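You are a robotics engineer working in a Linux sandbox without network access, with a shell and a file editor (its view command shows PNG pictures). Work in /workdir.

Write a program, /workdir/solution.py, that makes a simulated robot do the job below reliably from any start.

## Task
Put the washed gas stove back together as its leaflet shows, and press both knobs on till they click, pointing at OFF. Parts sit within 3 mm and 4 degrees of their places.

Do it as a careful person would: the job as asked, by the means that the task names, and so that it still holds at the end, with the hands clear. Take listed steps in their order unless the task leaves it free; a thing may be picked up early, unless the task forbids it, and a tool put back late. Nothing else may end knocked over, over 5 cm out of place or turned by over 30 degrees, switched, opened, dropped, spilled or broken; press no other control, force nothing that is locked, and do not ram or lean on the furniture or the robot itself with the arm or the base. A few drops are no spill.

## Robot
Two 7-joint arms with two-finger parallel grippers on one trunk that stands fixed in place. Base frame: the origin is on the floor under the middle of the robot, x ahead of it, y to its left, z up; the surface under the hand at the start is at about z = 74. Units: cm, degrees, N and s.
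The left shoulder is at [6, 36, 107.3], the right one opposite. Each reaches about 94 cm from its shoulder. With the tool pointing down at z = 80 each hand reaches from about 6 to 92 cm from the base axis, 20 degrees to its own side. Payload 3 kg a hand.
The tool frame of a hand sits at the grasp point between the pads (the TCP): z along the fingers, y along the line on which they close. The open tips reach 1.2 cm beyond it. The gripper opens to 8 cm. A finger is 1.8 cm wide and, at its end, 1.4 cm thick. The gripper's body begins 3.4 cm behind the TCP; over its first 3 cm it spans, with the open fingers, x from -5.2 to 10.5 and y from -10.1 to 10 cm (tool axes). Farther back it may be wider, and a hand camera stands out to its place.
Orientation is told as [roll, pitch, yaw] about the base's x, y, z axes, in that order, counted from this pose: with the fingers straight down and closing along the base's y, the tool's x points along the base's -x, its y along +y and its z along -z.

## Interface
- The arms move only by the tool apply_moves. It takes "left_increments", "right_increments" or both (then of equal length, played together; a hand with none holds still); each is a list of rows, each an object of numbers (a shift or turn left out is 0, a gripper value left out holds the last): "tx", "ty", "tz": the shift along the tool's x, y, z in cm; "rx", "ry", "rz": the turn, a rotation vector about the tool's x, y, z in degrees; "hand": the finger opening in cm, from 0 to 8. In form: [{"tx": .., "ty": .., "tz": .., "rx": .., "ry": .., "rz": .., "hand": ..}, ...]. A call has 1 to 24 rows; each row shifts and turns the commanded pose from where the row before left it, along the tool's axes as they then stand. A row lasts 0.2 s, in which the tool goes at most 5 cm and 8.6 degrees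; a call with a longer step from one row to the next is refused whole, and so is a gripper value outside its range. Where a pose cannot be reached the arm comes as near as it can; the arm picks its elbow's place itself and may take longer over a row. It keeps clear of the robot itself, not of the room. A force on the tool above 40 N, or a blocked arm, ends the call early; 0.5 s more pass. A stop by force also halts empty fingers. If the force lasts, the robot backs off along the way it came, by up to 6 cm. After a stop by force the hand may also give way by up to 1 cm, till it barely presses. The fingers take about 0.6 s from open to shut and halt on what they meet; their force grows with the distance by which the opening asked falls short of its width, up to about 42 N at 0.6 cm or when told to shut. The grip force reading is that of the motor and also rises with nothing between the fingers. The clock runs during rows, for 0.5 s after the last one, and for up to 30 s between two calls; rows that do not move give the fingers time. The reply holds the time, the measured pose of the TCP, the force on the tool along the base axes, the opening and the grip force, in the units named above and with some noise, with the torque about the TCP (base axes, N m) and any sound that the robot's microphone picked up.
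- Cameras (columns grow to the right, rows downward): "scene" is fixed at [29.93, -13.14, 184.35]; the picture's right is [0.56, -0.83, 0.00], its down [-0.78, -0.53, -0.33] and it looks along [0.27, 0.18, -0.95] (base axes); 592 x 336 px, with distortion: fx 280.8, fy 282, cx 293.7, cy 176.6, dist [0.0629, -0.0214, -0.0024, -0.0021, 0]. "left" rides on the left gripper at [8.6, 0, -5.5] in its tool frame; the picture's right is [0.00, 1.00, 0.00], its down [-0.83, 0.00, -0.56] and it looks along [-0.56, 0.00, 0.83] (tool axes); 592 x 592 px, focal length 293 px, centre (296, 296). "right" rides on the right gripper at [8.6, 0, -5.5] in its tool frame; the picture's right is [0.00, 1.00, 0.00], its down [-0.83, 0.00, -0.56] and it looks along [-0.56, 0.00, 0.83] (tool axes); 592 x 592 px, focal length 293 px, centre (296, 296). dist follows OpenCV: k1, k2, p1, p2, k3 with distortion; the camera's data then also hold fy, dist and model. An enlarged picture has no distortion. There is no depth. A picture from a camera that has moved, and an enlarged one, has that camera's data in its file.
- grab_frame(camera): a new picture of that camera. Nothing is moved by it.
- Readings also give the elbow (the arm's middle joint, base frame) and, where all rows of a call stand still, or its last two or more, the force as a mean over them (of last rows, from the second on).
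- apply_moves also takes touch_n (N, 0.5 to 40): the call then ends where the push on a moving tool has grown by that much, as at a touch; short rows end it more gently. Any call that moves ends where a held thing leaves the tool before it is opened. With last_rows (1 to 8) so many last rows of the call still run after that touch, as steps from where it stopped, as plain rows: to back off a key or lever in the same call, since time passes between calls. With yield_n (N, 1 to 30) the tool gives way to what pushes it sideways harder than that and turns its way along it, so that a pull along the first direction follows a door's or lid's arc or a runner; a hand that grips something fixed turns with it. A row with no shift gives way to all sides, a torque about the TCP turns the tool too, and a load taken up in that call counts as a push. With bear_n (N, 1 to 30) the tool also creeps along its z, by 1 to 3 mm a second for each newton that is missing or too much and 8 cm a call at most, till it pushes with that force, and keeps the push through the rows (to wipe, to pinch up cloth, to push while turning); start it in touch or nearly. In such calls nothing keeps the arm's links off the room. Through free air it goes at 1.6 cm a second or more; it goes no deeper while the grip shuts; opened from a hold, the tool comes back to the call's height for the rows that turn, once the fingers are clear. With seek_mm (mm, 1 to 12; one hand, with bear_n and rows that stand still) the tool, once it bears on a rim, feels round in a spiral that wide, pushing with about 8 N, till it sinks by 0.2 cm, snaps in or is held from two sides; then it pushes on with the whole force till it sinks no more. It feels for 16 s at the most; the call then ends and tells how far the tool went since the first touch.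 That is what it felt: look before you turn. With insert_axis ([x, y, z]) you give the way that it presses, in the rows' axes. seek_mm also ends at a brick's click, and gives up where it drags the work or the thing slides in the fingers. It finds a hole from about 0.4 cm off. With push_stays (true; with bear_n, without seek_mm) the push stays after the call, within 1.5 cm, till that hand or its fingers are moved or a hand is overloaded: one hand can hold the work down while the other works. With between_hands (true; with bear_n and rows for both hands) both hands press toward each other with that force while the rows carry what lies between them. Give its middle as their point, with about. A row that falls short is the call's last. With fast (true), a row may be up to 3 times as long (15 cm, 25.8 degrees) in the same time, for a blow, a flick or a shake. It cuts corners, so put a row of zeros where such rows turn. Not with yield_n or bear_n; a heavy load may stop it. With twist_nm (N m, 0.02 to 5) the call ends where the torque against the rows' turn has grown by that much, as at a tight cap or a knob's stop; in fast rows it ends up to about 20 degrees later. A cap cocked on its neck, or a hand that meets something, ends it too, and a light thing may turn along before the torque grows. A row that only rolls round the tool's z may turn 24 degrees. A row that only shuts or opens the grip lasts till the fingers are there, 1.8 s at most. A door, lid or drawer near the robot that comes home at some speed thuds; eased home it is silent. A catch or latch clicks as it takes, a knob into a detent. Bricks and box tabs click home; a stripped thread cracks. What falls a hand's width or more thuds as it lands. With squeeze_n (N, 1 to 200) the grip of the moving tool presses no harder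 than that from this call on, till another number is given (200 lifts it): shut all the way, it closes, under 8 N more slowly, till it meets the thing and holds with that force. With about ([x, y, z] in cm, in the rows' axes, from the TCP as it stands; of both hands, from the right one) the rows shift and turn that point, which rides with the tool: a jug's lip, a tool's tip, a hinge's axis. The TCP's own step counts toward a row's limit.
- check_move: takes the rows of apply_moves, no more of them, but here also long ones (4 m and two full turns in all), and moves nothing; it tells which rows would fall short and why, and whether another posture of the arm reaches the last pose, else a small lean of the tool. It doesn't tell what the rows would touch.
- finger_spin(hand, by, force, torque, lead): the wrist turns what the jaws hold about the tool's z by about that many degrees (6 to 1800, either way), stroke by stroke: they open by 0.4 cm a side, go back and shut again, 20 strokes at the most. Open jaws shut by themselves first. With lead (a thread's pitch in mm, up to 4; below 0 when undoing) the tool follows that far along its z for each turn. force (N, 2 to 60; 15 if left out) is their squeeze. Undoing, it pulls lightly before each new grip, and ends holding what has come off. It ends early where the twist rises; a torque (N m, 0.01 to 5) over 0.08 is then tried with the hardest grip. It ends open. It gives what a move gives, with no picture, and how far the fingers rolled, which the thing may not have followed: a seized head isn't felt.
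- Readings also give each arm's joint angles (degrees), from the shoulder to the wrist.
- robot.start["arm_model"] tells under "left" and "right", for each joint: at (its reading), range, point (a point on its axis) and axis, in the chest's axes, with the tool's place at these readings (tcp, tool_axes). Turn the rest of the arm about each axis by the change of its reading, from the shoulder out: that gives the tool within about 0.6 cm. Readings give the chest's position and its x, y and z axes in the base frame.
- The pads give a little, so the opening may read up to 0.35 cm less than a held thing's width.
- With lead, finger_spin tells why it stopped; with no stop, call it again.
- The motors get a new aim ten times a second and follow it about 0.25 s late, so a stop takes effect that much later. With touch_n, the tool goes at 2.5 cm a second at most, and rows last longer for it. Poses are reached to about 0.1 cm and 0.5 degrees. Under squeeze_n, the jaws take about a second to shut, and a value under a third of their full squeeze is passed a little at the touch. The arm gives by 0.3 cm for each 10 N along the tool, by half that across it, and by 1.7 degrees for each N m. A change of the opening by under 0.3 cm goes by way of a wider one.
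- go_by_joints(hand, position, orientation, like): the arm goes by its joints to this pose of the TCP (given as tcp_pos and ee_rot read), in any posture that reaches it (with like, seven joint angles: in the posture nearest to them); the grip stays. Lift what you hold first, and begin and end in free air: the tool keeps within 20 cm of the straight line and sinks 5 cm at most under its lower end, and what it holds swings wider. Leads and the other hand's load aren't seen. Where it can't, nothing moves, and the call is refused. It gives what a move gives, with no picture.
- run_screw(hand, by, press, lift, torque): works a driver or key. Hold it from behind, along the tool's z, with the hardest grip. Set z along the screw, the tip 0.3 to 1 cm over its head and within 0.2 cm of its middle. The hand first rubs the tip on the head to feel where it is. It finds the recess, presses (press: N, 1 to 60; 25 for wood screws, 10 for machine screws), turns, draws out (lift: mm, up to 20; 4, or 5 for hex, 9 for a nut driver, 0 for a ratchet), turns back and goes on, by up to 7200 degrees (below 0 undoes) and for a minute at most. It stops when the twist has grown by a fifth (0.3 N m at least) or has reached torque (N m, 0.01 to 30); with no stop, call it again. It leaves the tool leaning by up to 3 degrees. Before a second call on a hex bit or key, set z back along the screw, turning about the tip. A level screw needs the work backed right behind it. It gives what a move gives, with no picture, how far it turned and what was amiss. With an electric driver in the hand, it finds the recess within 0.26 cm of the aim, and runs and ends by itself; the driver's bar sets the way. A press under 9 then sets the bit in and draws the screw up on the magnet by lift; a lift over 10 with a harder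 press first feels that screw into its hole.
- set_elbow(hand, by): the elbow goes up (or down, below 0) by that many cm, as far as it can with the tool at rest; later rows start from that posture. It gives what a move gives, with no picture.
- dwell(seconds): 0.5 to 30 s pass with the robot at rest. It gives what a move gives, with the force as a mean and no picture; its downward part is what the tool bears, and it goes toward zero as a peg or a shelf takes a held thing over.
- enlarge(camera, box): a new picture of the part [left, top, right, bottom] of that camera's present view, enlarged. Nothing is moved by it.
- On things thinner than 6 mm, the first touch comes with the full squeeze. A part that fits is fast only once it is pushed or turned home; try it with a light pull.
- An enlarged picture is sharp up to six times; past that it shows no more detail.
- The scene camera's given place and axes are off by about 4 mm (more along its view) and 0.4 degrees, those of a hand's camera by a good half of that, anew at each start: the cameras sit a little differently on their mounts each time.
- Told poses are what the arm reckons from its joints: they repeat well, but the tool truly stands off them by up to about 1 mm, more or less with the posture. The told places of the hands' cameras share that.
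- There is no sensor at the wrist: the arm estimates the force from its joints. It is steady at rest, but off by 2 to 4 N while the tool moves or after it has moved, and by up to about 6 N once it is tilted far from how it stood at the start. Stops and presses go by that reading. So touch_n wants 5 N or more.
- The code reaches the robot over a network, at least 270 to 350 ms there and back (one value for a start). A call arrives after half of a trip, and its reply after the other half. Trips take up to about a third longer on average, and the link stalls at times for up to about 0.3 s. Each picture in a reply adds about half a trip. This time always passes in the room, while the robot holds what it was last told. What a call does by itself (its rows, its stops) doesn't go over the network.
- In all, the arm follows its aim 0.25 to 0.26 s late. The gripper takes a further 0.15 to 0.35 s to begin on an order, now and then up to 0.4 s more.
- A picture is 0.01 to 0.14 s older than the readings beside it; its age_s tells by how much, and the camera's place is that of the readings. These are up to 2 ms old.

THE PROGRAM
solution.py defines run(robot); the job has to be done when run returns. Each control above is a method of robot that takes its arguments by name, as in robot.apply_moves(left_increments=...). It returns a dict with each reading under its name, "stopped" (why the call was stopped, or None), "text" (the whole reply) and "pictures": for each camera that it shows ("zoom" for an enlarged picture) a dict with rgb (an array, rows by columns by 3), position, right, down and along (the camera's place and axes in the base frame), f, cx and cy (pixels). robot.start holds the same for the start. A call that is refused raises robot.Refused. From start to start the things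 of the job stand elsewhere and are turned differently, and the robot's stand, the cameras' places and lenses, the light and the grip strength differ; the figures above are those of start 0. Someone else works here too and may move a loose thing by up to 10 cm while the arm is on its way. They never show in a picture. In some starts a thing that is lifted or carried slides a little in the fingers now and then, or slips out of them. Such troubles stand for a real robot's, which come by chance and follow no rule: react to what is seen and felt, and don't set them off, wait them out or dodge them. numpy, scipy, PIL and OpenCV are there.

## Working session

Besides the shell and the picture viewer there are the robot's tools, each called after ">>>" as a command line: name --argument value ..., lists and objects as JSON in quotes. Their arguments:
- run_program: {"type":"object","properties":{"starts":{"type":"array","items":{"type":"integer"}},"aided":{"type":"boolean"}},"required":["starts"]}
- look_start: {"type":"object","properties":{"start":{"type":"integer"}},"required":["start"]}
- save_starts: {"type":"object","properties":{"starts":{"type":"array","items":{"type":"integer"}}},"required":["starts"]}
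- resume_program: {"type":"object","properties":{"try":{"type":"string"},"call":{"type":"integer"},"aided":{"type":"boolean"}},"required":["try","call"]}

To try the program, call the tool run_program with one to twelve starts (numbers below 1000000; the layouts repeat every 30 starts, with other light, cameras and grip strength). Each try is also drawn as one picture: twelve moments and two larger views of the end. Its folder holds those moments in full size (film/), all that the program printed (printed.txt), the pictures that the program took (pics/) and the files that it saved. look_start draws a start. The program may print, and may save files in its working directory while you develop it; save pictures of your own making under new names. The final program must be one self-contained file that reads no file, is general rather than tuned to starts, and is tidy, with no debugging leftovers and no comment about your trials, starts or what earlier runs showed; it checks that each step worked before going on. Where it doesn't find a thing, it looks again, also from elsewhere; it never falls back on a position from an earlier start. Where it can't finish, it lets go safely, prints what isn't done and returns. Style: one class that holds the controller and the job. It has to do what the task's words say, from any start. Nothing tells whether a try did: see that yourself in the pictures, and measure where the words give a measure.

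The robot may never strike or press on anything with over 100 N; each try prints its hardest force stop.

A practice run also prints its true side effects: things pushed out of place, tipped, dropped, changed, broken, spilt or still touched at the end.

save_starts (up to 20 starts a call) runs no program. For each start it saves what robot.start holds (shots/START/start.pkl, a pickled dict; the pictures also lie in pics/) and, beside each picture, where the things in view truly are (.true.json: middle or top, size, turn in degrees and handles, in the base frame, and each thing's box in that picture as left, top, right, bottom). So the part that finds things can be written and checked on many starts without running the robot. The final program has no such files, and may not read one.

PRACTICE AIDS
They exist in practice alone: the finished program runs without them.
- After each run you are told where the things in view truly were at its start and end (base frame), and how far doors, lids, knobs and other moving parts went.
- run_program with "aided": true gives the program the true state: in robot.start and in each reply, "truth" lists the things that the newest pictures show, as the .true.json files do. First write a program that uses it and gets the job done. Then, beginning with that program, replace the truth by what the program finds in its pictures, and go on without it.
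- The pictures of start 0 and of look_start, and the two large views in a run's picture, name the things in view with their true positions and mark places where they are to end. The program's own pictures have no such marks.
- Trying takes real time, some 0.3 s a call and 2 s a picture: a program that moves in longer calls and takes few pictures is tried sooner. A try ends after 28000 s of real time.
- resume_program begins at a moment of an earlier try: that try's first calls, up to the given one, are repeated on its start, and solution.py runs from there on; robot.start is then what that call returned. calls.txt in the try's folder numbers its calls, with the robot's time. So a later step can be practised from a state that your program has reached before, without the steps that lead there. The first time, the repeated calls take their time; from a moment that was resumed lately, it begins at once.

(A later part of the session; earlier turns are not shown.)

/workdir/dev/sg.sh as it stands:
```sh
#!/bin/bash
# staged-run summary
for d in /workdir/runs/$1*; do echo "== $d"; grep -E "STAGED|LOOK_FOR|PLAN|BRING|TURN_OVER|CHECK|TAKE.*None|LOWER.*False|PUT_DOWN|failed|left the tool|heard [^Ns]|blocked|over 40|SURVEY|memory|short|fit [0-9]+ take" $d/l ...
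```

```bash
cd /workdir && dev/sg.sh 011_start13 170 | grep -v -E "travel failed|PLAN.*h-?[0-9.]+ l0\.[0-9]\) =>"; 
```

```text
== /workdir/runs/011_start13
[46 123s] LOOK_FOR drip ring [56.32 28.3  73.86] => (56.33 28.27 73.98 h-0.0 l0.0)
[49 134s]        true [56.3, 28.2, 75.0] h-9 l0 foot 74.0
[54 148s] STAGED drop in row 15 [60.67, -0.16, 85.67]
[58 154s] BRING drip ring (56.33 28.27 73.98 h-0.0 l0.0) => [left [[65.27  1.02 83.57] [56.33 28.27 73.98]]]
[62 161s] CHECK left drip ring => (0.09 0.05 6.30 h0.0 l0.3)
[66 172s] LOOK_FOR burner base [74.43 25.16 73.95] => (74.46 25.16 73.96 h0.0 l0.0)
[68 179s]        true [74.4, 25.1, 75.1] h19 l0 foot 74.0
[73 192s] STAGED drop in row 13 [69.28, 2.16, 87.28]
[77 199s] BRING burner base (74.46 25.16 73.96 h0.0 l0.0) => [left [[65.24  1.16 84.99] [74.46 25.16 73.96]]]
[81 205s] CHECK left burner base => None
[91 241s] LOOK_FOR burner base [65.24  1.16 84.99] => (65.71 2.21 82.86 h0.9 l15.1)
[91 241s] PLAN burner base (65.71 2.21 82.86 h0.9 l15.1) => [left (3.59 2.08 2.30 h-60.0 l0.0)]
[93 250s]        true [65.8, 2.4, 83.9] h-8 l15 foot 81.5
[103 271s] BRING burner base (65.71 2.21 82.86 h0.9 l15.1) => [left [[65.39  1.03 80.95] [65.71  2.21 82.86]]]
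[107 277s] CHECK left burner base => (0.06 0.03 6.67 h0.0 l0.1)
[111 287s] LOOK_FOR flame ring [90.15 36.85 73.93] => (90.10 36.83 73.97 h0.0 l0.0)
[113 293s]        true [90.0, 36.8, 74.9] h125 l0 foot 74.0
[119 307s]   ! apply_moves  heard thud [] [73.22, 22.95, 87.89] [0.5, -0.6, 0.3] w 3.08
[119 307s] STAGED drop in row 1 [73.22, 22.95, 87.89]
[123 314s] BRING flame ring (90.10 36.83 73.97 h0.0 l0.0) => [left [[76.17 25.32 85.72] [90.1  36.83 73.97]]]
[135 356s] LOOK_FOR flame ring [76.17 25.32 85.72] => (79.26 31.41 74.07 h136.2 l0.3)
[137 362s]        true [79.2, 31.3, 74.9] h122 l0 foot 74.0
[147 385s] BRING flame ring (79.26 31.41 74.07 h136.2 l0.3) => [left [[65.28  1.05 82.44] [79.26 31.41 74.07]]]
[151 392s] CHECK left flame ring => (-0.04 0.02 8.39 h-0.0 l0.2)
[156 409s] LOOK_FOR ring cover [ 66.25 -27.96  74.03] => (66.16 -28.13 74.10 h-0.0 l0.0)
[158 415s]        true [66.1, -28.1, 74.5] h13 l0 foot 74.0
[163 427s] STAGED drop in row 9 [68.6, -6.74, 88.58]
[167 434s] BRING ring cover (66.16 -28.13 74.10 h-0.0 l0.0) => [right [[65.39 -5.5  87.21] [ 66.16 -28.13  74.1 ]]]
[178 474s] LOOK_FOR ring cover [65.39 -5.5  87.21] => None
[185 494s] LOOK_FOR ring cover [ 66.16 -28.13  74.1 ] => None
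[194 529s] LOOK_FOR ring cover [61.71  3.26 76.  ] => None
[207 587s] LOOK_FOR ring cover [69.75  5.4  76.  ] => None
[218 629s] LOOK_FOR ring cover [ 67.24 -14.38  76.  ] => (65.83 -14.28 78.58 h-88.1 l76.2)
[218 629s] PLAN ring cover (65.83 -14.28 78.58 h-88.1 l76.2) => [right (0.00 -3.58 1.59 h0.0 l32.0)]
[221 638s]        true [65.8, -14.9, 78.5] h57 l73 foot 72.2
[225 646s] TAKE right ring cover => None
[225 646s] BRING ring cover (65.83 -14.28 78.58 h-88.1 l76.2) => [right [[ 65.83 -14.28  78.58]]]
[235 683s] LOOK_FOR ring cover [ 65.83 -14.28  78.58] => (63.95 -14.03 78.78 h-92.5 l82.0)
[235 683s] PLAN ring cover (63.95 -14.03 78.78 h-92.5 l82.0) => [right (0.00 3.58 1.57 h180.0 l40.0)]
[237 693s] BRING ring cover (63.95 -14.03 78.78 h-92.5 l82.0) => [right [[ 63.95 -14.03  78.78]]]
[249 739s] LOOK_FOR ring cover [ 63.95 -14.03  78.78] => (63.92 -14.03 78.78 h-93.0 l81.8)
[249 739s] PLAN ring cover (63.92 -14.03 78.78 h-93.0 l81.8) => [right (-1.79 3.10 1.59 h30.0 l32.0)]
[251 750s] BRING ring cover (63.92 -14.03 78.78 h-93.0 l81.8) => [right [[ 63.92 -14.03  78.78]]]
[263 793s] LOOK_FOR ring cover [ 63.92 -14.03  78.78] => (63.97 -14.02 78.70 h-92.2 l81.5)
[263 793s] PLAN ring cover (63.97 -14.02 78.70 h-92.2 l81.5) => [right (-1.79 -3.10 1.59 h150.0 l32.0)]
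[265 799s]        true [63.8, -15.0, 78.5] h60 l70 foot 72.2
[269 807s] TAKE right ring cover => None
[269 807s] BRING ring cover (63.97 -14.02 78.70 h-92.2 l81.5) => [right [[ 63.97 -14.02  78.7 ]]]
[281 853s] LOOK_FOR ring cover [ 63.97 -14.02  78.7 ] => (64.49 -14.77 78.21 h-89.4 l65.0)
[281 853s] PLAN ring cover (64.49 -14.77 78.21 h-89.4 l65.0) => [right (-2.53 2.53 1.55 h-135.0 l16.0)]
[285 866s]        true [64.4, -15.2, 78.4] h59 l65 foot 72.1
[297 893s] BRING ring cover (64.49 -14.77 78.21 h-89.4 l65.0) => [right [[65.38  0.94 83.7 ] [ 64.49 -14.77  78.21]]]
[301 900s] CHECK right ring cover => (0.04 0.02 9.65 h0.0 l0.4)
[305 910s] LOOK_FOR crown [ 80.84 -35.85  74.01] => (80.75 -35.80 74.02 h0.0 l0.0)
[307 920s]        true [80.7, -35.7, 75.7] h12 l0 foot 74.0
[312 933s] STAGED drop in row 12 [68.05, -5.11, 90.39]
[316 940s] BRING crown (80.75 -35.80 74.02 h0.0 l0.0) => [right [[68.02 -5.11 86.84] [ 80.75 -35.8   74.02]]]
[322 952s] LOOK_FOR crown [68.02 -5.11 86.84] => None
[332 998s] LOOK_FOR crown [ 80.75 -35.8   74.02] => None
[345 1039s] LOOK_FOR crown [ 57.17 -27.21  76.  ] => (56.47 -26.85 76.12 h-52.9 l89.9)
[345 1039s] PLAN crown (56.47 -26.85 76.12 h-52.9 l89.9) => [right (0.00 0.00 3.77 h0.0 l40.0)]
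[347 1046s]        true [57.5, -28.1, 76.1] h127 l90 foot 73.2
[359 1076s] BRING crown (56.47 -26.85 76.12 h-52.9 l89.9) => [right [[65.36  0.97 82.49] [ 56.47 -26.85  76.12]]]
[363 1084s] CHECK right crown => (0.06 0.03 7.50 h0.0 l0.4)
[367 1096s] LOOK_FOR crown cover [ 69.67 -42.32  74.03] => (69.64 -42.28 74.07 h-0.0 l0.0)
[369 1103s]        true [69.6, -42.2, 74.7] h-131 l0 foot 74.0
[374 1116s]   ! apply_moves  heard thud [] [66.02, -5.77, 89.34] [-1.7, -1.9, 1.6] w 5.8
[374 1116s] STAGED drop in row 13 [66.02, -5.77, 89.34]
[378 1123s] BRING crown cover (69.64 -42.28 74.07 h-0.0 l0.0) => [right [[65.99 -5.73 87.71] [ 69.64 -42.28  74.07]]]
[389 1163s] LOOK_FOR crown cover [65.99 -5.73 87.71] => (67.11 -16.00 74.10 h0.2 l0.2)
[393 1177s]        true [63.8, -20.7, 74.7] h-118 l0 foot 74.0
[393 1177s] TAKE right crown cover => None
[393 1177s] BRING crown cover (67.11 -16.00 74.10 h0.2 l0.2) => [right [[ 67.11 -16.    74.1 ]]]
[403 1211s] LOOK_FOR crown cover [ 67.11 -16.    74.1 ] => (63.80 -20.80 74.11 h90.7 l0.3)
[405 1218s]        true [63.8, -20.7, 74.7] h-118 l0 foot 74.0
[417 1244s] BRING crown cover (63.80 -20.80 74.11 h90.7 l0.3) => [right [[65.33  0.87 84.63] [ 63.8  -20.8   74.11]]]
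[421 1250s] CHECK right crown cover => (-0.06 -0.07 10.16 h0.0 l0.5)
[425 1271s] LOOK_FOR pan support [ 42.82 -29.59  73.98] => (42.91 -29.62 74.00 h29.9 l0.0)
[427 1281s]        true [42.8, -29.6, 76.6] h120 l0 foot 74.0
[432 1295s] STAGED drop in row 14 [68.35, 3.76, 91.7]
[436 1302s] BRING pan support (42.91 -29.62 74.00 h29.9 l0.0) => [right [[64.59  0.1  86.94] [ 42.91 -29.62  74.  ]]]
[440 1307s] CHECK right pan support => None
[452 1368s] LOOK_FOR pan support [64.59  0.1  86.94] => (61.01 -4.86 83.56 h-100.1 l13.5)
[452 1368s] PLAN pan support (61.01 -4.86 83.56 h-100.1 l13.5) => [right (3.68 -3.68 4.80 h135.0 l0.0)]
[455 1382s]        true [60.6, -5.4, 86.2] h170 l13 foot 80.9
[465 1404s] BRING pan support (61.01 -4.86 83.56 h-100.1 l13.5) => [right [[65.4   0.85 81.56] [61.01 -4.86 83.56]]]
[469 1410s] CHECK right pan support => (0.10 -0.08 7.41 h-0.0 l0.3)
[475 1430s] SURVEY left 36 => None
[479 1440s] LOOK_FOR knob [38.65 37.16 73.95] => (33.64 29.75 73.97 h-97.6 l0.0)
[483 1455s]        true [33.6, 29.7, 75.1] h-97 l0 foot 74.0
[488 1469s]   ! apply_moves  heard thud [] [51.13, 14.09, 87.4] [-0.2, 0.2, 1.1] w 4.6
[488 1469s] STAGED drop in row 14 [51.13, 14.09, 87.4]
[492 1476s] BRING knob (33.64 29.75 73.97 h-97.6 l0.0) => [right [[51.14 14.1  85.22] [33.64 29.75 73.97]]]
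[505 1529s] LOOK_FOR knob [51.14 14.1  85.22] => (47.34 17.59 74.03 h-25.8 l0.8)
[510 1548s]        true [47.3, 17.5, 75.1] h-26 l0 foot 74.0
[521 1572s] BRING knob (47.34 17.59 74.03 h-25.8 l0.8) => [left [[54.08 11.61 81.69] [47.34 17.59 74.03]]]
[526 1583s] CHECK left knob => (-11.18 10.63 7.80 h-0.3 l1.4)
[530 1600s] LOOK_FOR knob [38.65 37.16 73.95] => (38.66 37.23 73.97 h-170.1 l0.0)
[532 1607s]        true [38.6, 37.2, 75.1] h-169 l0 foot 74.0
[537 1619s]   ! apply_moves  heard thud [] [41.09, 30.08, 87.45] [-3.0, 0.0, 3.4] w 4.58
[537 1619s] STAGED drop in row 6 [41.09, 30.08, 87.45]
[541 1626s] BRING knob (38.66 37.23 73.97 h-170.1 l0.0) => [left [[41.06 30.09 85.2 ] [38.66 37.23 73.97]]]
[551 1664s] LOOK_FOR knob [41.06 30.09 85.2 ] => (40.62 36.62 75.94 h-140.4 l78.5)
[551 1664s] PLAN knob (40.62 36.62 75.94 h-140.4 l78.5) => [None None]
[551 1664s] PLAN knob (40.62 36.62 75.94 h-140.4 l78.5) => [None None]
[551 1664s] PLAN knob (40.62 36.62 75.94 h-140.4 l78.5) => [left (0.00 -0.00 0.06 h15.0 l64.0)]
[554 1678s]        true [41.6, 37.0, 75.7] h-139 l101 foot 73.0
[558 1687s] PLAN_PASS left knob => [(48.00 0.00 100.00 h-165.0 l90.0) (0.00 0.00 2.15 h75.0 l0.0)]
[573 1738s]   ! apply_moves  heard None ['left hand out of reach, approached as far as the arm can: row 11 (row 11: joint 5, 6 at its end (1 is at the shoulder); short by
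[577 1754s]   ! apply_moves  heard None ['left hand out of reach, approached as far as the arm can: row 7 (row 7: joint 2, 5 at its end (1 is at the shoulder); short by 0
[578 1756s]   ! apply_moves  heard None ['left hand out of reach, approached as far as the arm can: row 5 (row 5: joint 2, 5 at its end (1 is at the shoulder); short by 0
[579 1757s]   ! apply_moves  heard None ['left hand out of reach, approached as far as the arm can: row 4 (row 4: joint 2, 5 at its end (1 is at the shoulder); short by 0
[580 1759s]   ! apply_moves  heard None ['left hand out of reach, approached as far as the arm can: row 4 (row 4: joint 2, 5 at its end (1 is at the shoulder); short by 0
[581 1761s]   ! apply_moves  heard thud [] [44.53, 10.35, 84.72] [-0.2, 3.2, 2.3] w 4.38
[582 1763s] PUT_DOWN left => None
[582 1763s] TURN_OVER left knob => None
[582 1763s] BRING knob (40.62 36.62 75.94 h-140.4 l78.5) => [left [[40.62 36.62 75.94]]]
[583 1764s]   ! apply_moves  heard None ['left hand out of reach, approached as far as the arm can: row 5 (row 5: joint 5, 6 at its end (1 is at the shoulder); short by 2
[584 1766s]   ! apply_moves  heard None ['left hand out of reach, approached as far as the arm can: row 4 (row 4: joint 5, 6 at its end (1 is at the shoulder); short by 1
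[592 1788s] LOOK_FOR knob [40.62 36.62 75.94] => None
[604 1846s] LOOK_FOR knob [59.83 -3.35 76.  ] => (48.03 5.22 74.13 h-36.9 l1.4)
[604 1846s] PLAN knob (48.03 5.22 74.13 h-36.9 l1.4) => [left (0.00 0.00 2.34 h-135.0 l32.0)]
[610 1867s]        true [48.0, 5.3, 75.1] h-36 l0 foot 74.0
[621 1891s] BRING knob (48.03 5.22 74.13 h-36.9 l1.4) => [left [[54.1  -9.62 81.62] [48.03  5.22 74.13]]]
[625 1899s] CHECK left knob => (-11.21 -10.55 7.87 h-0.8 l1.4)
[626 1906s] memory 469 cpu 478.68485263
```

```bash
cd /workdir && dev/sg.sh 011_start15 170 | grep -v -E "travel failed|PLAN.*h-?[0-9.]+ l0\.[0-9]\) =>"; grep -h "left the tool" runs/011*/log.txt | cut -c1-200
```

```text
== /workdir/runs/011_start15
[47 132s] LOOK_FOR drip ring [51.86 16.73 73.63] => (51.89 16.51 73.69 h0.0 l0.0)
[50 144s]        true [50.8, 21.7, 75.0] h-84 l0 foot 74.0
[50 144s] TAKE left drip ring => None
[50 144s] BRING drip ring (51.89 16.51 73.69 h0.0 l0.0) => [left [[51.89 16.51 73.69]]]
[60 184s] LOOK_FOR drip ring [51.89 16.51 73.69] => (50.69 21.65 73.75 h0.4 l0.6)
[62 193s]        true [50.8, 21.7, 75.0] h-84 l0 foot 74.0
[67 207s] STAGED drop in row 15 [65.71, -7.8, 87.49]
[71 215s] BRING drip ring (50.69 21.65 73.75 h0.4 l0.6) => [left [[70.3  -9.01 85.2 ] [50.69 21.65 73.75]]]
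[75 222s] CHECK left drip ring => None
[87 268s] LOOK_FOR drip ring [70.3  -9.01 85.2 ] => (68.74 -5.98 82.56 h-92.4 l9.2)
[87 268s] PLAN drip ring (68.74 -5.98 82.56 h-92.4 l9.2) => [right (-0.00 -4.78 2.05 h180.0 l0.0)]
[90 282s]        true [68.6, -5.8, 83.5] h-84 l9 foot 80.8
[100 306s] BRING drip ring (68.74 -5.98 82.56 h-92.4 l9.2) => [right [[70.42 -9.05 80.27] [68.74 -5.98 82.56]]]
[104 313s] CHECK right drip ring => (-0.10 0.06 6.29 h-0.0 l0.8)
[109 332s] LOOK_FOR burner base [72.91 20.23 73.7 ] => (73.00 20.12 73.69 h0.0 l0.0)
[111 339s]        true [73.1, 20.2, 75.1] h-85 l0 foot 74.0
[116 354s] STAGED drop in row 18 [66.69, -7.01, 86.04]
[120 361s] BRING burner base (73.00 20.12 73.69 h0.0 l0.0) => [left [[70.27 -9.08 83.72] [73.   20.12 73.69]]]
[124 370s] CHECK left burner base => (0.00 0.01 6.68 h-0.0 l0.4)
[129 387s] LOOK_FOR flame ring [90.45 25.39 73.7 ] => (90.44 25.42 73.69 h0.0 l0.0)
[131 393s]        true [90.5, 25.5, 74.9] h-20 l0 foot 74.0
[136 407s] STAGED drop in row 16 [66.46, -9.95, 87.75]
[140 414s] BRING flame ring (90.44 25.42 73.69 h0.0 l0.0) => [left [[70.14 -8.98 85.45] [90.44 25.42 73.69]]]
[144 422s] CHECK left flame ring => None
[155 466s] LOOK_FOR flame ring [70.14 -8.98 85.45] => (72.17 -6.28 82.78 h-0.6 l16.5)
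[155 466s] PLAN flame ring (72.17 -6.28 82.78 h-0.6 l16.5) => [right (-3.67 0.98 2.00 h75.0 l0.0)]
[157 473s]        true [72.2, -6.0, 83.6] h-64 l16 foot 80.9
[167 496s] BRING flame ring (72.17 -6.28 82.78 h-0.6 l16.5) => [right [[70.4  -9.07 82.36] [72.17 -6.28 82.78]]]
[171 504s] CHECK right flame ring => (0.02 0.06 8.37 h0.0 l0.4)
[175 517s] LOOK_FOR ring cover [ 78.14 -34.59  73.99] => (78.07 -34.48 74.04 h0.0 l0.0)
[177 523s]        true [78.0, -34.4, 74.5] h4 l0 foot 74.0
[187 548s] BRING ring cover (78.07 -34.48 74.04 h0.0 l0.0) => [right [[70.4  -9.06 83.64] [ 78.07 -34.48  74.04]]]
[191 555s] CHECK right ring cover => (-0.02 -0.00 9.68 h-0.0 l0.4)
[195 567s] LOOK_FOR crown [ 79.91 -51.93  73.96] => (79.97 -51.75 73.97 h-0.0 l0.0)
[197 576s]        true [79.9, -51.7, 75.7] h-75 l0 foot 74.0
[202 592s] STAGED drop in row 19 [70.47, -9.06, 90.57]
[206 600s] BRING crown (79.97 -51.75 73.97 h-0.0 l0.0) => [right [[70.45 -9.08 86.95] [ 79.97 -51.75  73.97]]]
[210 606s] CHECK right crown => (0.02 0.02 7.44 h-0.0 l0.6)
[214 619s] LOOK_FOR crown cover [ 53.94 -52.48  73.98] => (54.10 -52.49 73.99 h-0.0 l0.0)
[216 626s]        true [54.0, -52.5, 74.7] h-29 l0 foot 74.0
[221 640s] STAGED drop in row 13 [66.84, -18.45, 89.28]
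[225 648s] BRING crown cover (54.10 -52.49 73.99 h-0.0 l0.0) => [right [[ 66.77 -18.32  87.64] [ 54.1  -52.49  73.99]]]
[235 683s] LOOK_FOR crown cover [ 66.77 -18.32  87.64] => (52.36 -17.41 74.07 h0.1 l1.5)
[235 683s] PLAN crown cover (52.36 -17.41 74.07 h0.1 l1.5) => [left (0.00 0.00 1.80 h0.0 l16.0)]
[240 700s]        true [52.3, -17.4, 74.7] h-108 l0 foot 74.0
[252 728s] BRING crown cover (52.36 -17.41 74.07 h0.1 l1.5) => [left [[70.22 -9.09 84.15] [ 52.36 -17.41  74.07]]]
[256 735s] CHECK left crown cover => (-0.05 -0.01 10.21 h-0.0 l0.8)
[262 765s] LOOK_FOR pan support [ 57.8  -36.21  73.9 ] => (58.19 -36.78 73.95 h85.9 l0.0)
[264 774s]        true [58.0, -36.7, 76.6] h-4 l0 foot 74.0
[269 786s]   ! apply_moves  heard thud [] [65.43, -29.88, 91.77] [1.6, -0.8, 0.7] w 2.1
[269 786s] STAGED drop in row 6 [65.43, -29.88, 91.77]
[273 794s] BRING pan support (58.19 -36.78 73.95 h85.9 l0.0) => [right [[ 60.61 -28.08  86.98] [ 58.19 -36.78  73.95]]]
[283 847s] LOOK_FOR pan support [ 60.61 -28.08  86.98] => (59.07 -33.42 73.95 h6.5 l0.1)
[285 854s]        true [59.0, -33.4, 76.6] h7 l0 foot 74.0
[296 883s] BRING pan support (59.07 -33.42 73.95 h6.5 l0.1) => [right [[70.43 -9.12 81.57] [ 59.07 -33.42  73.95]]]
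[300 889s] CHECK right pan support => (0.14 -0.03 7.43 h-0.0 l0.3)
[305 907s] LOOK_FOR knob [63.81 29.8  73.71] => (73.30 33.96 73.71 h38.5 l0.0)
[307 913s]        true [73.3, 34.1, 75.1] h39 l0 foot 74.0
[313 929s]   ! apply_moves  heard thud [] [58.92, 1.56, 87.42] [1.7, 0.0, 0.4] w 4.54
[313 929s] STAGED drop in row 16 [58.92, 1.56, 87.42]
[317 937s] BRING knob (73.30 33.96 73.71 h38.5 l0.0) => [left [[58.98  1.69 85.03] [73.3  33.96 73.71]]]
[321 943s] CHECK left knob => None
[332 988s] LOOK_FOR knob [58.98  1.69 85.03] => (63.57 8.32 76.07 h-52.3 l0.4)
[334 1004s]   ! apply_moves  heard None ['right hand out of reach, approached as far as the arm can: row 20 (row 20: the arm is stretched; short by 0.5 cm and 0.0 degrees
[336 1007s]        true [63.7, 8.3, 75.1] h172 l180 foot 74.0
[340 1017s] PLAN_PASS right knob => [(48.00 0.00 100.00 h90.0 l90.0) (0.00 0.00 2.15 h-60.0 l0.0)]
[341 1020s]   ! apply_moves  heard None ['right hand out of reach, approached as far as the arm can: row 10 (row 10: the arm is stretched; short by 1.2 cm and 0.0 degrees
[346 1035s] PUT_DOWN right => None
[346 1035s] TURN_OVER right knob => None
[346 1035s] BRING knob (63.57 8.32 76.07 h-52.3 l0.4) => [right [[63.57  8.32 76.07]]]
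[347 1038s]   ! apply_moves  heard None ['right hand out of reach, approached as far as the arm can: row 8 (row 8: the arm is stretched; short by 0.5 cm and 0.0 degrees)'
[359 1081s] LOOK_FOR knob [63.57  8.32 76.07] => (63.78 8.30 76.06 h-33.2 l1.0)
[359 1081s] PLAN knob (63.78 8.30 76.06 h-33.2 l1.0) => [None None]
[359 1081s] PLAN knob (63.78 8.30 76.06 h-33.2 l1.0) => [None None]
[359 1081s] PLAN knob (63.78 8.30 76.06 h-33.2 l1.0) => [right (0.00 -0.00 -0.13 h-120.0 l16.0)]
[363 1100s]        true [63.9, 8.3, 75.1] h172 l180 foot 74.0
[367 1110s] PLAN_PASS right knob => [(48.00 0.00 100.00 h60.0 l90.0) (0.00 0.00 2.15 h-30.0 l0.0)]
[370 1124s]   ! apply_moves  heard None ['right hand out of reach, approached as far as the arm can: row 10 (row 10: joint 2, 5 at its end (1 is at the shoulder); short b
[377 1146s] PUT_DOWN right => None
[377 1146s] TURN_OVER right knob => None
[377 1146s] BRING knob (63.78 8.30 76.06 h-33.2 l1.0) => [right [[63.78  8.3  76.06]]]
[390 1192s] LOOK_FOR knob [63.78  8.3  76.06] => (63.91 8.28 76.05 h141.9 l1.0)
[390 1192s] PLAN knob (63.91 8.28 76.05 h141.9 l1.0) => [None None]
[390 1192s] PLAN knob (63.91 8.28 76.05 h141.9 l1.0) => [None None]
[390 1192s] PLAN knob (63.91 8.28 76.05 h141.9 l1.0) => [left (0.00 -0.00 -0.16 h-135.0 l24.0)]
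[394 1209s]        true [64.0, 8.3, 75.1] h173 l180 foot 74.0
[398 1219s] PLAN_PASS left knob => [(48.00 0.00 100.00 h-150.0 l90.0) (0.00 0.00 2.15 h135.0 l0.0)]
[405 1242s]        true [48.0, -1.0, 99.9] h96 l90 foot 97.9
[411 1259s]   ! apply_moves stopped in row 5 (left hand): the force on the tool passed its limit at 41 N (the readings are from after the  heard None ['left hand out of r
[417 1273s] TURN_OVER left knob => (-1.49 -0.00 1.80 h127.3 l9.3)
[435 1314s] LOWER right knob => False tool (60.27 0.19 84.69 h121.3 l13.3) w 3.02 J [30, 35, 6, 103, -25, 44, -68]
[451 1347s] LOWER right knob => False tool (53.49 -53.31 77.22 h53.7 l17.4) w 3.02 J [-1, 30, -16, 128, -13, 33, -57]
[458 1361s] LOWER right knob => False tool (53.65 -53.27 77.22 h54.0 l17.8) w 3.02 J [-2, 30, -15, 127, -12, 35, -58]
[463 1371s] PUT_DOWN right => None
[463 1371s] BRING knob (63.91 8.28 76.05 h141.9 l1.0) => [right [[ 54.25 -52.42  75.01] [63.91  8.28 76.05]]]
[473 1408s] LOOK_FOR knob [ 54.25 -52.42  75.01] => (54.23 -52.87 75.92 h-109.2 l82.6)
[473 1408s] PLAN knob (54.23 -52.87 75.92 h-109.2 l82.6) => [None None]
[473 1408s] PLAN knob (54.23 -52.87 75.92 h-109.2 l82.6) => [None None]
[473 1408s] PLAN knob (54.23 -52.87 75.92 h-109.2 l82.6) => [right (0.00 -0.00 -0.15 h180.0 l40.0)]
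[475 1418s]        true [53.8, -53.9, 75.7] h-109 l98 foot 73.8
[479 1428s] PLAN_PASS right knob => [(48.00 0.00 100.00 h105.0 l90.0) (0.00 0.00 2.15 h-90.0 l0.0)]
[486 1450s]        true [48.1, 1.3, 99.9] h89 l90 foot 97.7
[497 1479s] TURN_OVER right knob => (-1.68 0.17 1.78 h-98.2 l22.6)
[511 1514s] BRING knob (54.23 -52.87 75.92 h-109.2 l82.6) => [left [[73.25 34.01 73.58] [ 54.23 -52.87  75.92]]]
[521 1552s] LOOK_FOR knob [73.25 34.01 73.58] => (63.73 29.73 73.67 h-106.2 l1.1)
[521 1552s] PLAN knob (63.73 29.73 73.67 h-106.2 l1.1) => [left (0.00 0.00 2.15 h0.0 l0.0)]
[523 1560s]        true [63.8, 29.7, 75.1] h-106 l0 foot 74.0
[537 1591s] BRING knob (63.73 29.73 73.67 h-106.2 l1.1) => [left [[58.95  1.54 81.45] [63.73 29.73 73.67]]]
[541 1598s] CHECK left knob => (-11.33 10.66 7.69 h0.1 l1.0)
[545 1610s] LOOK_FOR knob [63.81 29.8  73.71] => (73.04 33.04 73.72 h-0.5 l0.0)
[547 1617s]        true [73.1, 33.2, 75.1] h3 l0 foot 74.0
[553 1632s]   ! apply_moves  heard thud [] [62.12, 8.19, 89.13] [1.1, 1.3, -0.5] w 4.59
[553 1632s] STAGED drop in row 5 [62.12, 8.19, 89.13]
[557 1640s] BRING knob (73.04 33.04 73.72 h-0.5 l0.0) => [left [[62.09  8.19 87.02] [73.04 33.04 73.72]]]
[567 1678s] LOOK_FOR knob [62.09  8.19 87.02] => (64.58 14.21 73.75 h2.2 l0.9)
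[569 1687s]        true [64.7, 14.2, 75.1] h3 l0 foot 74.0
[581 1716s] BRING knob (64.58 14.21 73.75 h2.2 l0.9) => [left [[ 59.06 -19.57  81.45] [64.58 14.21 73.75]]]
[585 1724s] CHECK left knob => (-11.31 -10.61 7.73 h-0.2 l0.6)
[587 1733s] memory 405 cpu 346.788283192
[54 151s]   ! apply_moves stopped in row 7 (left hand): the held thing left the tool; the commanded pose is now the measured one heard None [] [62.56, 25.58, 87.59] [1.0, 0.7, 0.7] w 0.0
```

```bash
cd /workdir && cut -c1-330 runs/011_start15/log.txt | awk -F'[][ ]' '($2>=398 && $2<=435) || ($2>=479 && $2<=511)' | grep -v -e inspect; sed -n '406,420p' runs/011_start15/calls.txt | cut -c1-300
```

```text
[398 1219s] PICK left knob => (0.07 0.03 0.20 h135.2 l23.9) tool (63.82 8.22 79.75 h-83.4 l24.1) w 3.70 J [2, 40, 22, 113, 23, 21, -85] cpu 0
[398 1219s] PLAN_PASS left knob => [(48.00 0.00 100.00 h-150.0 l90.0) (0.00 0.00 2.15 h135.0 l0.0)]  cpu 0
[402 1233s]    fit 253 in_hand knob [114] (48.03 -0.07 100.00 h-149.6 l90.1) -> (47.98 0.02 99.97 h-149.5 l89.9) q0.79 TRUE [48.0, -1.0, 99.9] h96 l90 foot 97.9
[402 1233s]    held (47.98 0.02 99.97 h-149.5 l89.9) TRUE [48.0, -1.0, 99.9] h96 l90 foot 97.9 change (0.06 0.00 -0.09 h-0.3 l0.5)
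[405 1242s]    fit 254 take knob [115] (47.98 0.02 99.97 h-149.5 l89.9) -> (48.13 0.03 99.89 h-149.2 l89.5) q0.42 TRUE [48.0, -1.0, 99.9] h96 l90 foot 97.9
[408 1250s] TAKE right knob => (0.01 0.02 2.13 h135.1 l0.3)  cpu 0
[411 1259s]   ! apply_moves stopped in row 5 (left hand): the force on the tool passed its limit at 41 N (the readings are from after the  heard None ['left hand out of reach, approached as far as the arm can: row 4 (row 4: the arm would meet the other arm; short by 0.2 cm and 4.0 degrees)'] [46.52, 4.52, 100.36] [0.3, -0.3, -1.
[414 1270s]   travel failed left (38.00 54.00 110.00 h0.0 l0.0) (37.45 53.77 110.28 h0.7 l0.5) [55.7, -83.0, -53.7, 140.8, -56.5, 106.6, 24.3] 4.739589331827372e-05
[415 1273s]   JOINTS left [55.7, -83.0, -53.7, 140.8, -56.5, 106.6, 24.3] -> [-29.8, -33.6, 0.4, 146.8, 0.1, 66.8, -29.5] [38.04, 54.03, 109.95]
[416 1273s]    fit 255 in_hand knob [116] (49.10 -0.29 99.90 h-148.1 l89.7) -> (49.43 -0.91 99.73 h-144.7 l90.6) q0.31 TRUE [49.9, -1.5, 99.7] h142 l75 foot 97.2
[416 1273s]    fit 256 in_hand knob [116] (49.10 -0.29 99.90 h-148.1 l89.7) -> (50.57 -0.52 99.49 h-151.0 l90.4) q0.39 TRUE [49.9, -1.5, 99.7] h142 l75 foot 97.2
[417 1273s]    fit 257 in_hand knob [117] (50.57 -0.52 99.49 h-151.0 l90.4) -> (50.56 -0.53 99.46 h-151.3 l89.9) q0.33 TRUE [49.9, -1.5, 99.7] h142 l75 foot 97.2
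[417 1273s]    held (50.56 -0.53 99.46 h-149.3 l89.9) TRUE [49.9, -1.5, 99.7] h142 l75 foot 97.2 change (-1.06 1.08 0.32 h7.7 l9.0)
[417 1273s] TURN_OVER left knob => (-1.49 -0.00 1.80 h127.3 l9.3)  cpu 2
[420 1285s]    fit 260 in_hand knob [118] (59.19 1.58 85.19 h-0.4 l0.1) -> (59.29 1.55 85.07 h-1.0 l1.8) q0.32 TRUE [59.5, 1.1, 86.3] h-47 l70 foot 83.7
[420 1285s]    fit 261 in_hand knob [118] (59.19 1.58 85.19 h-0.4 l0.1) -> (59.70 1.36 85.42 h-0.0 l4.0) q0.34 TRUE [59.5, 1.1, 86.3] h-47 l70 foot 83.7
[421 1285s]    fit 262 in_hand knob [119] (59.70 1.36 85.42 h-0.0 l4.0) -> (59.70 1.38 85.39 h-1.2 l3.8) q0.29 TRUE [59.5, 1.1, 86.3] h-47 l70 foot 83.7
[421 1285s]    held (59.70 1.38 85.39 h-1.2 l3.8) TRUE [59.5, 1.1, 86.3] h-47 l70 foot 83.7 change (0.51 -0.20 0.20 h-0.8 l3.9)
[423 1289s]    fit 265 in_hand knob [120] (59.22 1.52 85.10 h-0.2 l0.3) -> (59.02 1.65 85.01 h0.5 l2.8) q0.31 TRUE [59.1, 1.3, 86.0] h-46 l71 foot 83.5
[423 1289s]    fit 266 in_hand knob [120] (59.22 1.52 85.10 h-0.2 l0.3) -> (58.80 1.80 84.84 h5.3 l6.3) q0.31 TRUE [59.1, 1.3, 86.0] h-46 l71 foot 83.5
[424 1289s]    fit 267 in_hand knob [121] (58.80 1.80 84.84 h5.3 l6.3) -> (58.77 1.79 84.80 h5.5 l6.7) q0.31 TRUE [59.1, 1.3, 86.0] h-46 l71 foot 83.5
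[424 1289s]    held (58.77 1.79 84.80 h5.5 l6.7) TRUE [59.1, 1.3, 86.0] h-46 l71 foot 83.5 change (-0.45 0.26 -0.30 h5.7 l6.9)
[426 1294s]    fit 270 in_hand knob [122] (59.20 1.65 85.19 h-0.5 l0.4) -> (59.10 1.58 85.06 h1.7 l3.3) q0.40 TRUE [59.3, 1.2, 86.4] h-51 l64 foot 84.0
[426 1294s]    fit 271 in_hand knob [122] (59.20 1.65 85.19 h-0.5 l0.4) -> (59.01 1.32 84.96 h0.5 l14.8) q0.39 TRUE [59.3, 1.2, 86.4] h-51 l64 foot 84.0
[427 1294s]    fit 272 in_hand knob [123] (59.10 1.58 85.06 h1.7 l3.3) -> (59.08 1.57 85.08 h1.1 l2.7) q0.31 TRUE [59.3, 1.2, 86.4] h-51 l64 foot 84.0
[427 1294s]    held (59.08 1.57 85.08 h1.1 l2.7) TRUE [59.3, 1.2, 86.4] h-51 l64 foot 84.0 change (-0.12 -0.08 -0.11 h1.6 l2.5)
[429 1298s]    fit 275 in_hand knob [124] (59.26 1.56 85.09 h-0.1 l0.4) -> (59.30 1.61 85.09 h-0.5 l1.2) q0.35 TRUE [59.5, 1.2, 86.4] h-53 l66 foot 83.9
[429 1298s]    fit 276 in_hand knob [124] (59.26 1.56 85.09 h-0.1 l0.4) -> (59.24 1.34 84.98 h2.0 l10.9) q0.35 TRUE [59.5, 1.2, 86.4] h-53 l66 foot 83.9
[430 1298s]    fit 277 in_hand knob [125] (59.30 1.61 85.09 h-0.5 l1.2) -> (59.29 1.63 85.08 h-0.7 l0.2) q0.30 TRUE [59.5, 1.2, 86.4] h-53 l66 foot 83.9
[430 1298s]    held (59.29 1.63 85.08 h-0.7 l0.2) TRUE [59.5, 1.2, 86.4] h-53 l66 foot 83.9 change (0.03 0.07 -0.00 h-0.6 l0.2)
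[430 1298s] LINE_UP right knob => [(-1.60 -0.02 2.01 h121.4 l13.2) [0.0 (59.22 1.58 81.67 h-0.3 l0.0) 0.0]] tool (59.79 0.65 87.41 h120.7 l13.3) w 3.02 J [31, 32, 7, 103, -23, 47, -68] cpu 5
[432 1305s]   ! apply_moves stopped in row 9 (right hand): the force on the tool changed by as much as was asked; the commanded pose now l heard None [] [59.87, 0.49, 85.74] [5.3, -4.1, 0.7] w 3.02
[433 1307s]   ! apply_moves stopped in row 4 (right hand): the force on the tool changed by as much as was asked; the commanded pose now l heard None [] [59.88, 0.52, 85.74] [4.0, -4.0, 2.6] w 3.02
[434 1311s]   ! apply_moves stopped in row 4 (right hand): it sank and bears again, or is held from two sides; the commanded pose is now t heard None [] [60.13, 0.16, 84.69] [2.7, -2.1, 3.8] w 3.02
[435 1314s]   ! apply_moves stopped in row 10 (right hand): the force on the tool changed by as much as was asked; the commanded pose now  heard None [] [60.27, 0.19, 84.69] [3.3, -2.2, 4.1] w 3.02
[435 1314s] LOWER right knob => False tool (60.27 0.19 84.69 h121.3 l13.3) w 3.02 J [30, 35, 6, 103, -25, 44, -68] cpu 0
[479 1428s] PICK right knob => (0.09 -0.02 0.17 h179.8 l40.2) tool (54.30 -52.70 79.40 h70.4 l42.1) w 3.70 J [11, 31, -20, 125, -46, 45, -39] cpu 0
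[479 1428s] PLAN_PASS right knob => [(48.00 0.00 100.00 h105.0 l90.0) (0.00 0.00 2.15 h-90.0 l0.0)]  cpu 0
[483 1442s]    fit 321 in_hand knob [140] (48.07 -0.01 99.95 h104.9 l89.8) -> (48.23 0.06 100.15 h104.8 l90.8) q0.75 TRUE [48.1, 1.2, 100.0] h89 l90 foot 97.7
[483 1442s]    held (48.23 0.06 100.15 h104.8 l90.8) TRUE [48.1, 1.2, 100.0] h89 l90 foot 97.7 change (-0.24 -0.10 0.07 h0.6 l1.2)
[486 1450s]    fit 322 take knob [141] (48.23 0.06 100.15 h104.8 l90.8) -> (47.82 -0.09 99.75 h104.8 l90.7) q0.68 TRUE [48.1, 1.3, 99.9] h89 l90 foot 97.7
[489 1458s] TAKE left knob => (-0.00 0.08 2.19 h-90.1 l0.2)  cpu 0
[492 1467s]   ! apply_moves stopped in row 5 (left hand): the force on the tool passed its limit at 41 N (the readings are from after the  heard None [] [46.7, -4.2, 100.32] [4.5, -2.8, 5.8] w 4.4
[495 1479s]   JOINTS right [55.9, -83.1, -53.8, 140.5, -56.6, 106.7, 23.8] -> [-29.9, -33.6, 0.5, 146.7, 0.3, 67.1, -29.5] [37.97, -54.02, 110.0]
[496 1479s]    fit 323 in_hand knob [142] (48.78 -0.06 99.71 h106.7 l89.7) -> (49.27 0.10 99.41 h110.9 l87.2) q0.25 TRUE [49.8, 1.5, 99.6] h169 l72 foot 97.4
[496 1479s]    fit 324 in_hand knob [142] (48.78 -0.06 99.71 h106.7 l89.7) -> (50.34 0.27 99.08 h132.3 l82.7) q0.34 TRUE [49.8, 1.5, 99.6] h169 l72 foot 97.4
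[497 1479s]    fit 325 in_hand knob [143] (50.34 0.27 99.08 h132.3 l82.7) -> (50.36 0.30 99.10 h134.8 l82.5) q0.28 TRUE [49.8, 1.5, 99.6] h169 l72 foot 97.4
[497 1479s]    held (50.36 0.30 99.10 h134.8 l82.5) TRUE [49.8, 1.5, 99.6] h169 l72 foot 97.4 change (0.09 -1.68 0.40 h8.2 l22.6)
[497 1479s] TURN_OVER right knob => (-1.68 0.17 1.78 h-98.2 l22.6)  cpu 2
[497 1479s] LINE_UP left knob => [(-1.68 0.17 1.78 h-98.2 l22.6) None] tool (48.87 2.12 99.79 h16.6 l89.9) w 3.02 J [8, 12, 11, 137, 103, 80, -43] cpu 0
[498 1484s] LINE_UP left knob => [(-1.68 0.17 1.78 h-98.2 l22.6) None] tool (48.85 2.15 101.76 h16.6 l89.9) w 3.02 J [8, 10, 11, 138, 103, 79, -41] cpu 0
[499 1486s] LINE_UP left knob => [(-1.68 0.17 1.78 h-98.2 l22.6) None] tool (48.88 2.14 103.70 h16.6 l89.9) w 3.02 J [7, 7, 11, 138, 103, 79, -38] cpu 0
[503 1496s]    fit 328 in_hand knob [144] (73.34 33.86 77.19 h29.7 l0.1) -> (73.19 33.67 77.10 h26.2 l2.7) q0.34 TRUE [73.1, 34.2, 78.7] h26 l56 foot 76.4
[503 1496s]    fit 329 in_hand knob [144] (73.34 33.86 77.19 h29.7 l0.1) -> (73.44 33.11 76.15 h26.9 l36.5) q0.69 TRUE [73.1, 34.2, 78.7] h26 l56 foot 76.4
[504 1496s]    fit 330 in_hand knob [145] (73.44 33.11 76.15 h26.9 l36.5) -> (73.45 33.07 76.15 h24.9 l38.3) q0.55 TRUE [73.1, 34.2, 78.6] h26 l56 foot 76.4
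[504 1496s]    held (73.45 33.07 76.15 h23.7 l38.3) TRUE [73.1, 34.2, 78.6] h26 l56 foot 76.4 change (-0.30 -0.74 -1.04 h-6.0 l38.2)
[506 1502s]    fit 333 in_hand knob [146] (73.28 34.02 77.23 h0.1 l0.2) -> (73.30 33.93 77.20 h0.9 l0.4) q0.75 TRUE [73.3, 33.4, 79.9] h1 l18 foot 78.2
[507 1502s]    fit 334 in_hand knob [147] (73.30 33.93 77.20 h0.9 l0.4) -> (73.30 33.90 77.21 h1.8 l0.7) q0.62 TRUE [73.3, 33.4, 79.9] h1 l18 foot 78.2
[507 1502s]    held (73.30 33.90 77.21 h0.4 l0.7) TRUE [73.3, 33.4, 79.9] h1 l18 foot 78.2 change (0.02 -0.13 -0.02 h0.3 l0.7)
[507 1502s] LINE_UP left knob => [(-2.87 0.02 2.34 h-92.9 l60.9) [0.68 (73.30 33.96 73.70 h-0.2 l0.0) 0.0]] tool (73.33 33.26 80.86 h-92.1 l60.7) w 3.02 J [26, 57, -14, 81, -49, 73, -48] cpu 2
[509 1510s] LOWER left knob => True tool (73.31 33.36 77.23 h-93.5 l60.9) w 3.02 J [26, 61, -13, 78, -49, 72, -47] cpu 0
[511 1514s] LET_GO left 1.5 => None tool (73.41 33.34 80.74 h-93.5 l60.9) w 4.54 J [26, 56, -14, 81, -49, 73, -49] cpu 0
[511 1514s] PUT left knob => [73.25 34.01 73.58]  cpu 2
[511 1514s] BRING knob (54.23 -52.87 75.92 h-109.2 l82.6) => [left [[73.25 34.01 73.58] [ 54.23 -52.87  75.92]]]  cpu 7
406 1245.2 s apply_moves
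407 1248.0 s apply_moves
408 1249.9 s apply_moves
409 1251.6 s apply_moves
410 1257.3 s apply_moves
411 1259.0 s apply_moves
412 1263.7 s apply_moves
413 1267.5 s apply_moves
414 1269.6 s apply_moves
415 1273.1 s go_by_joints
416 1273.6 s grab_frame
417 1274.9 s enlarge
418 1279.6 s apply_moves
419 1284.9 s apply_moves
420 1285.3 s grab_frame
```

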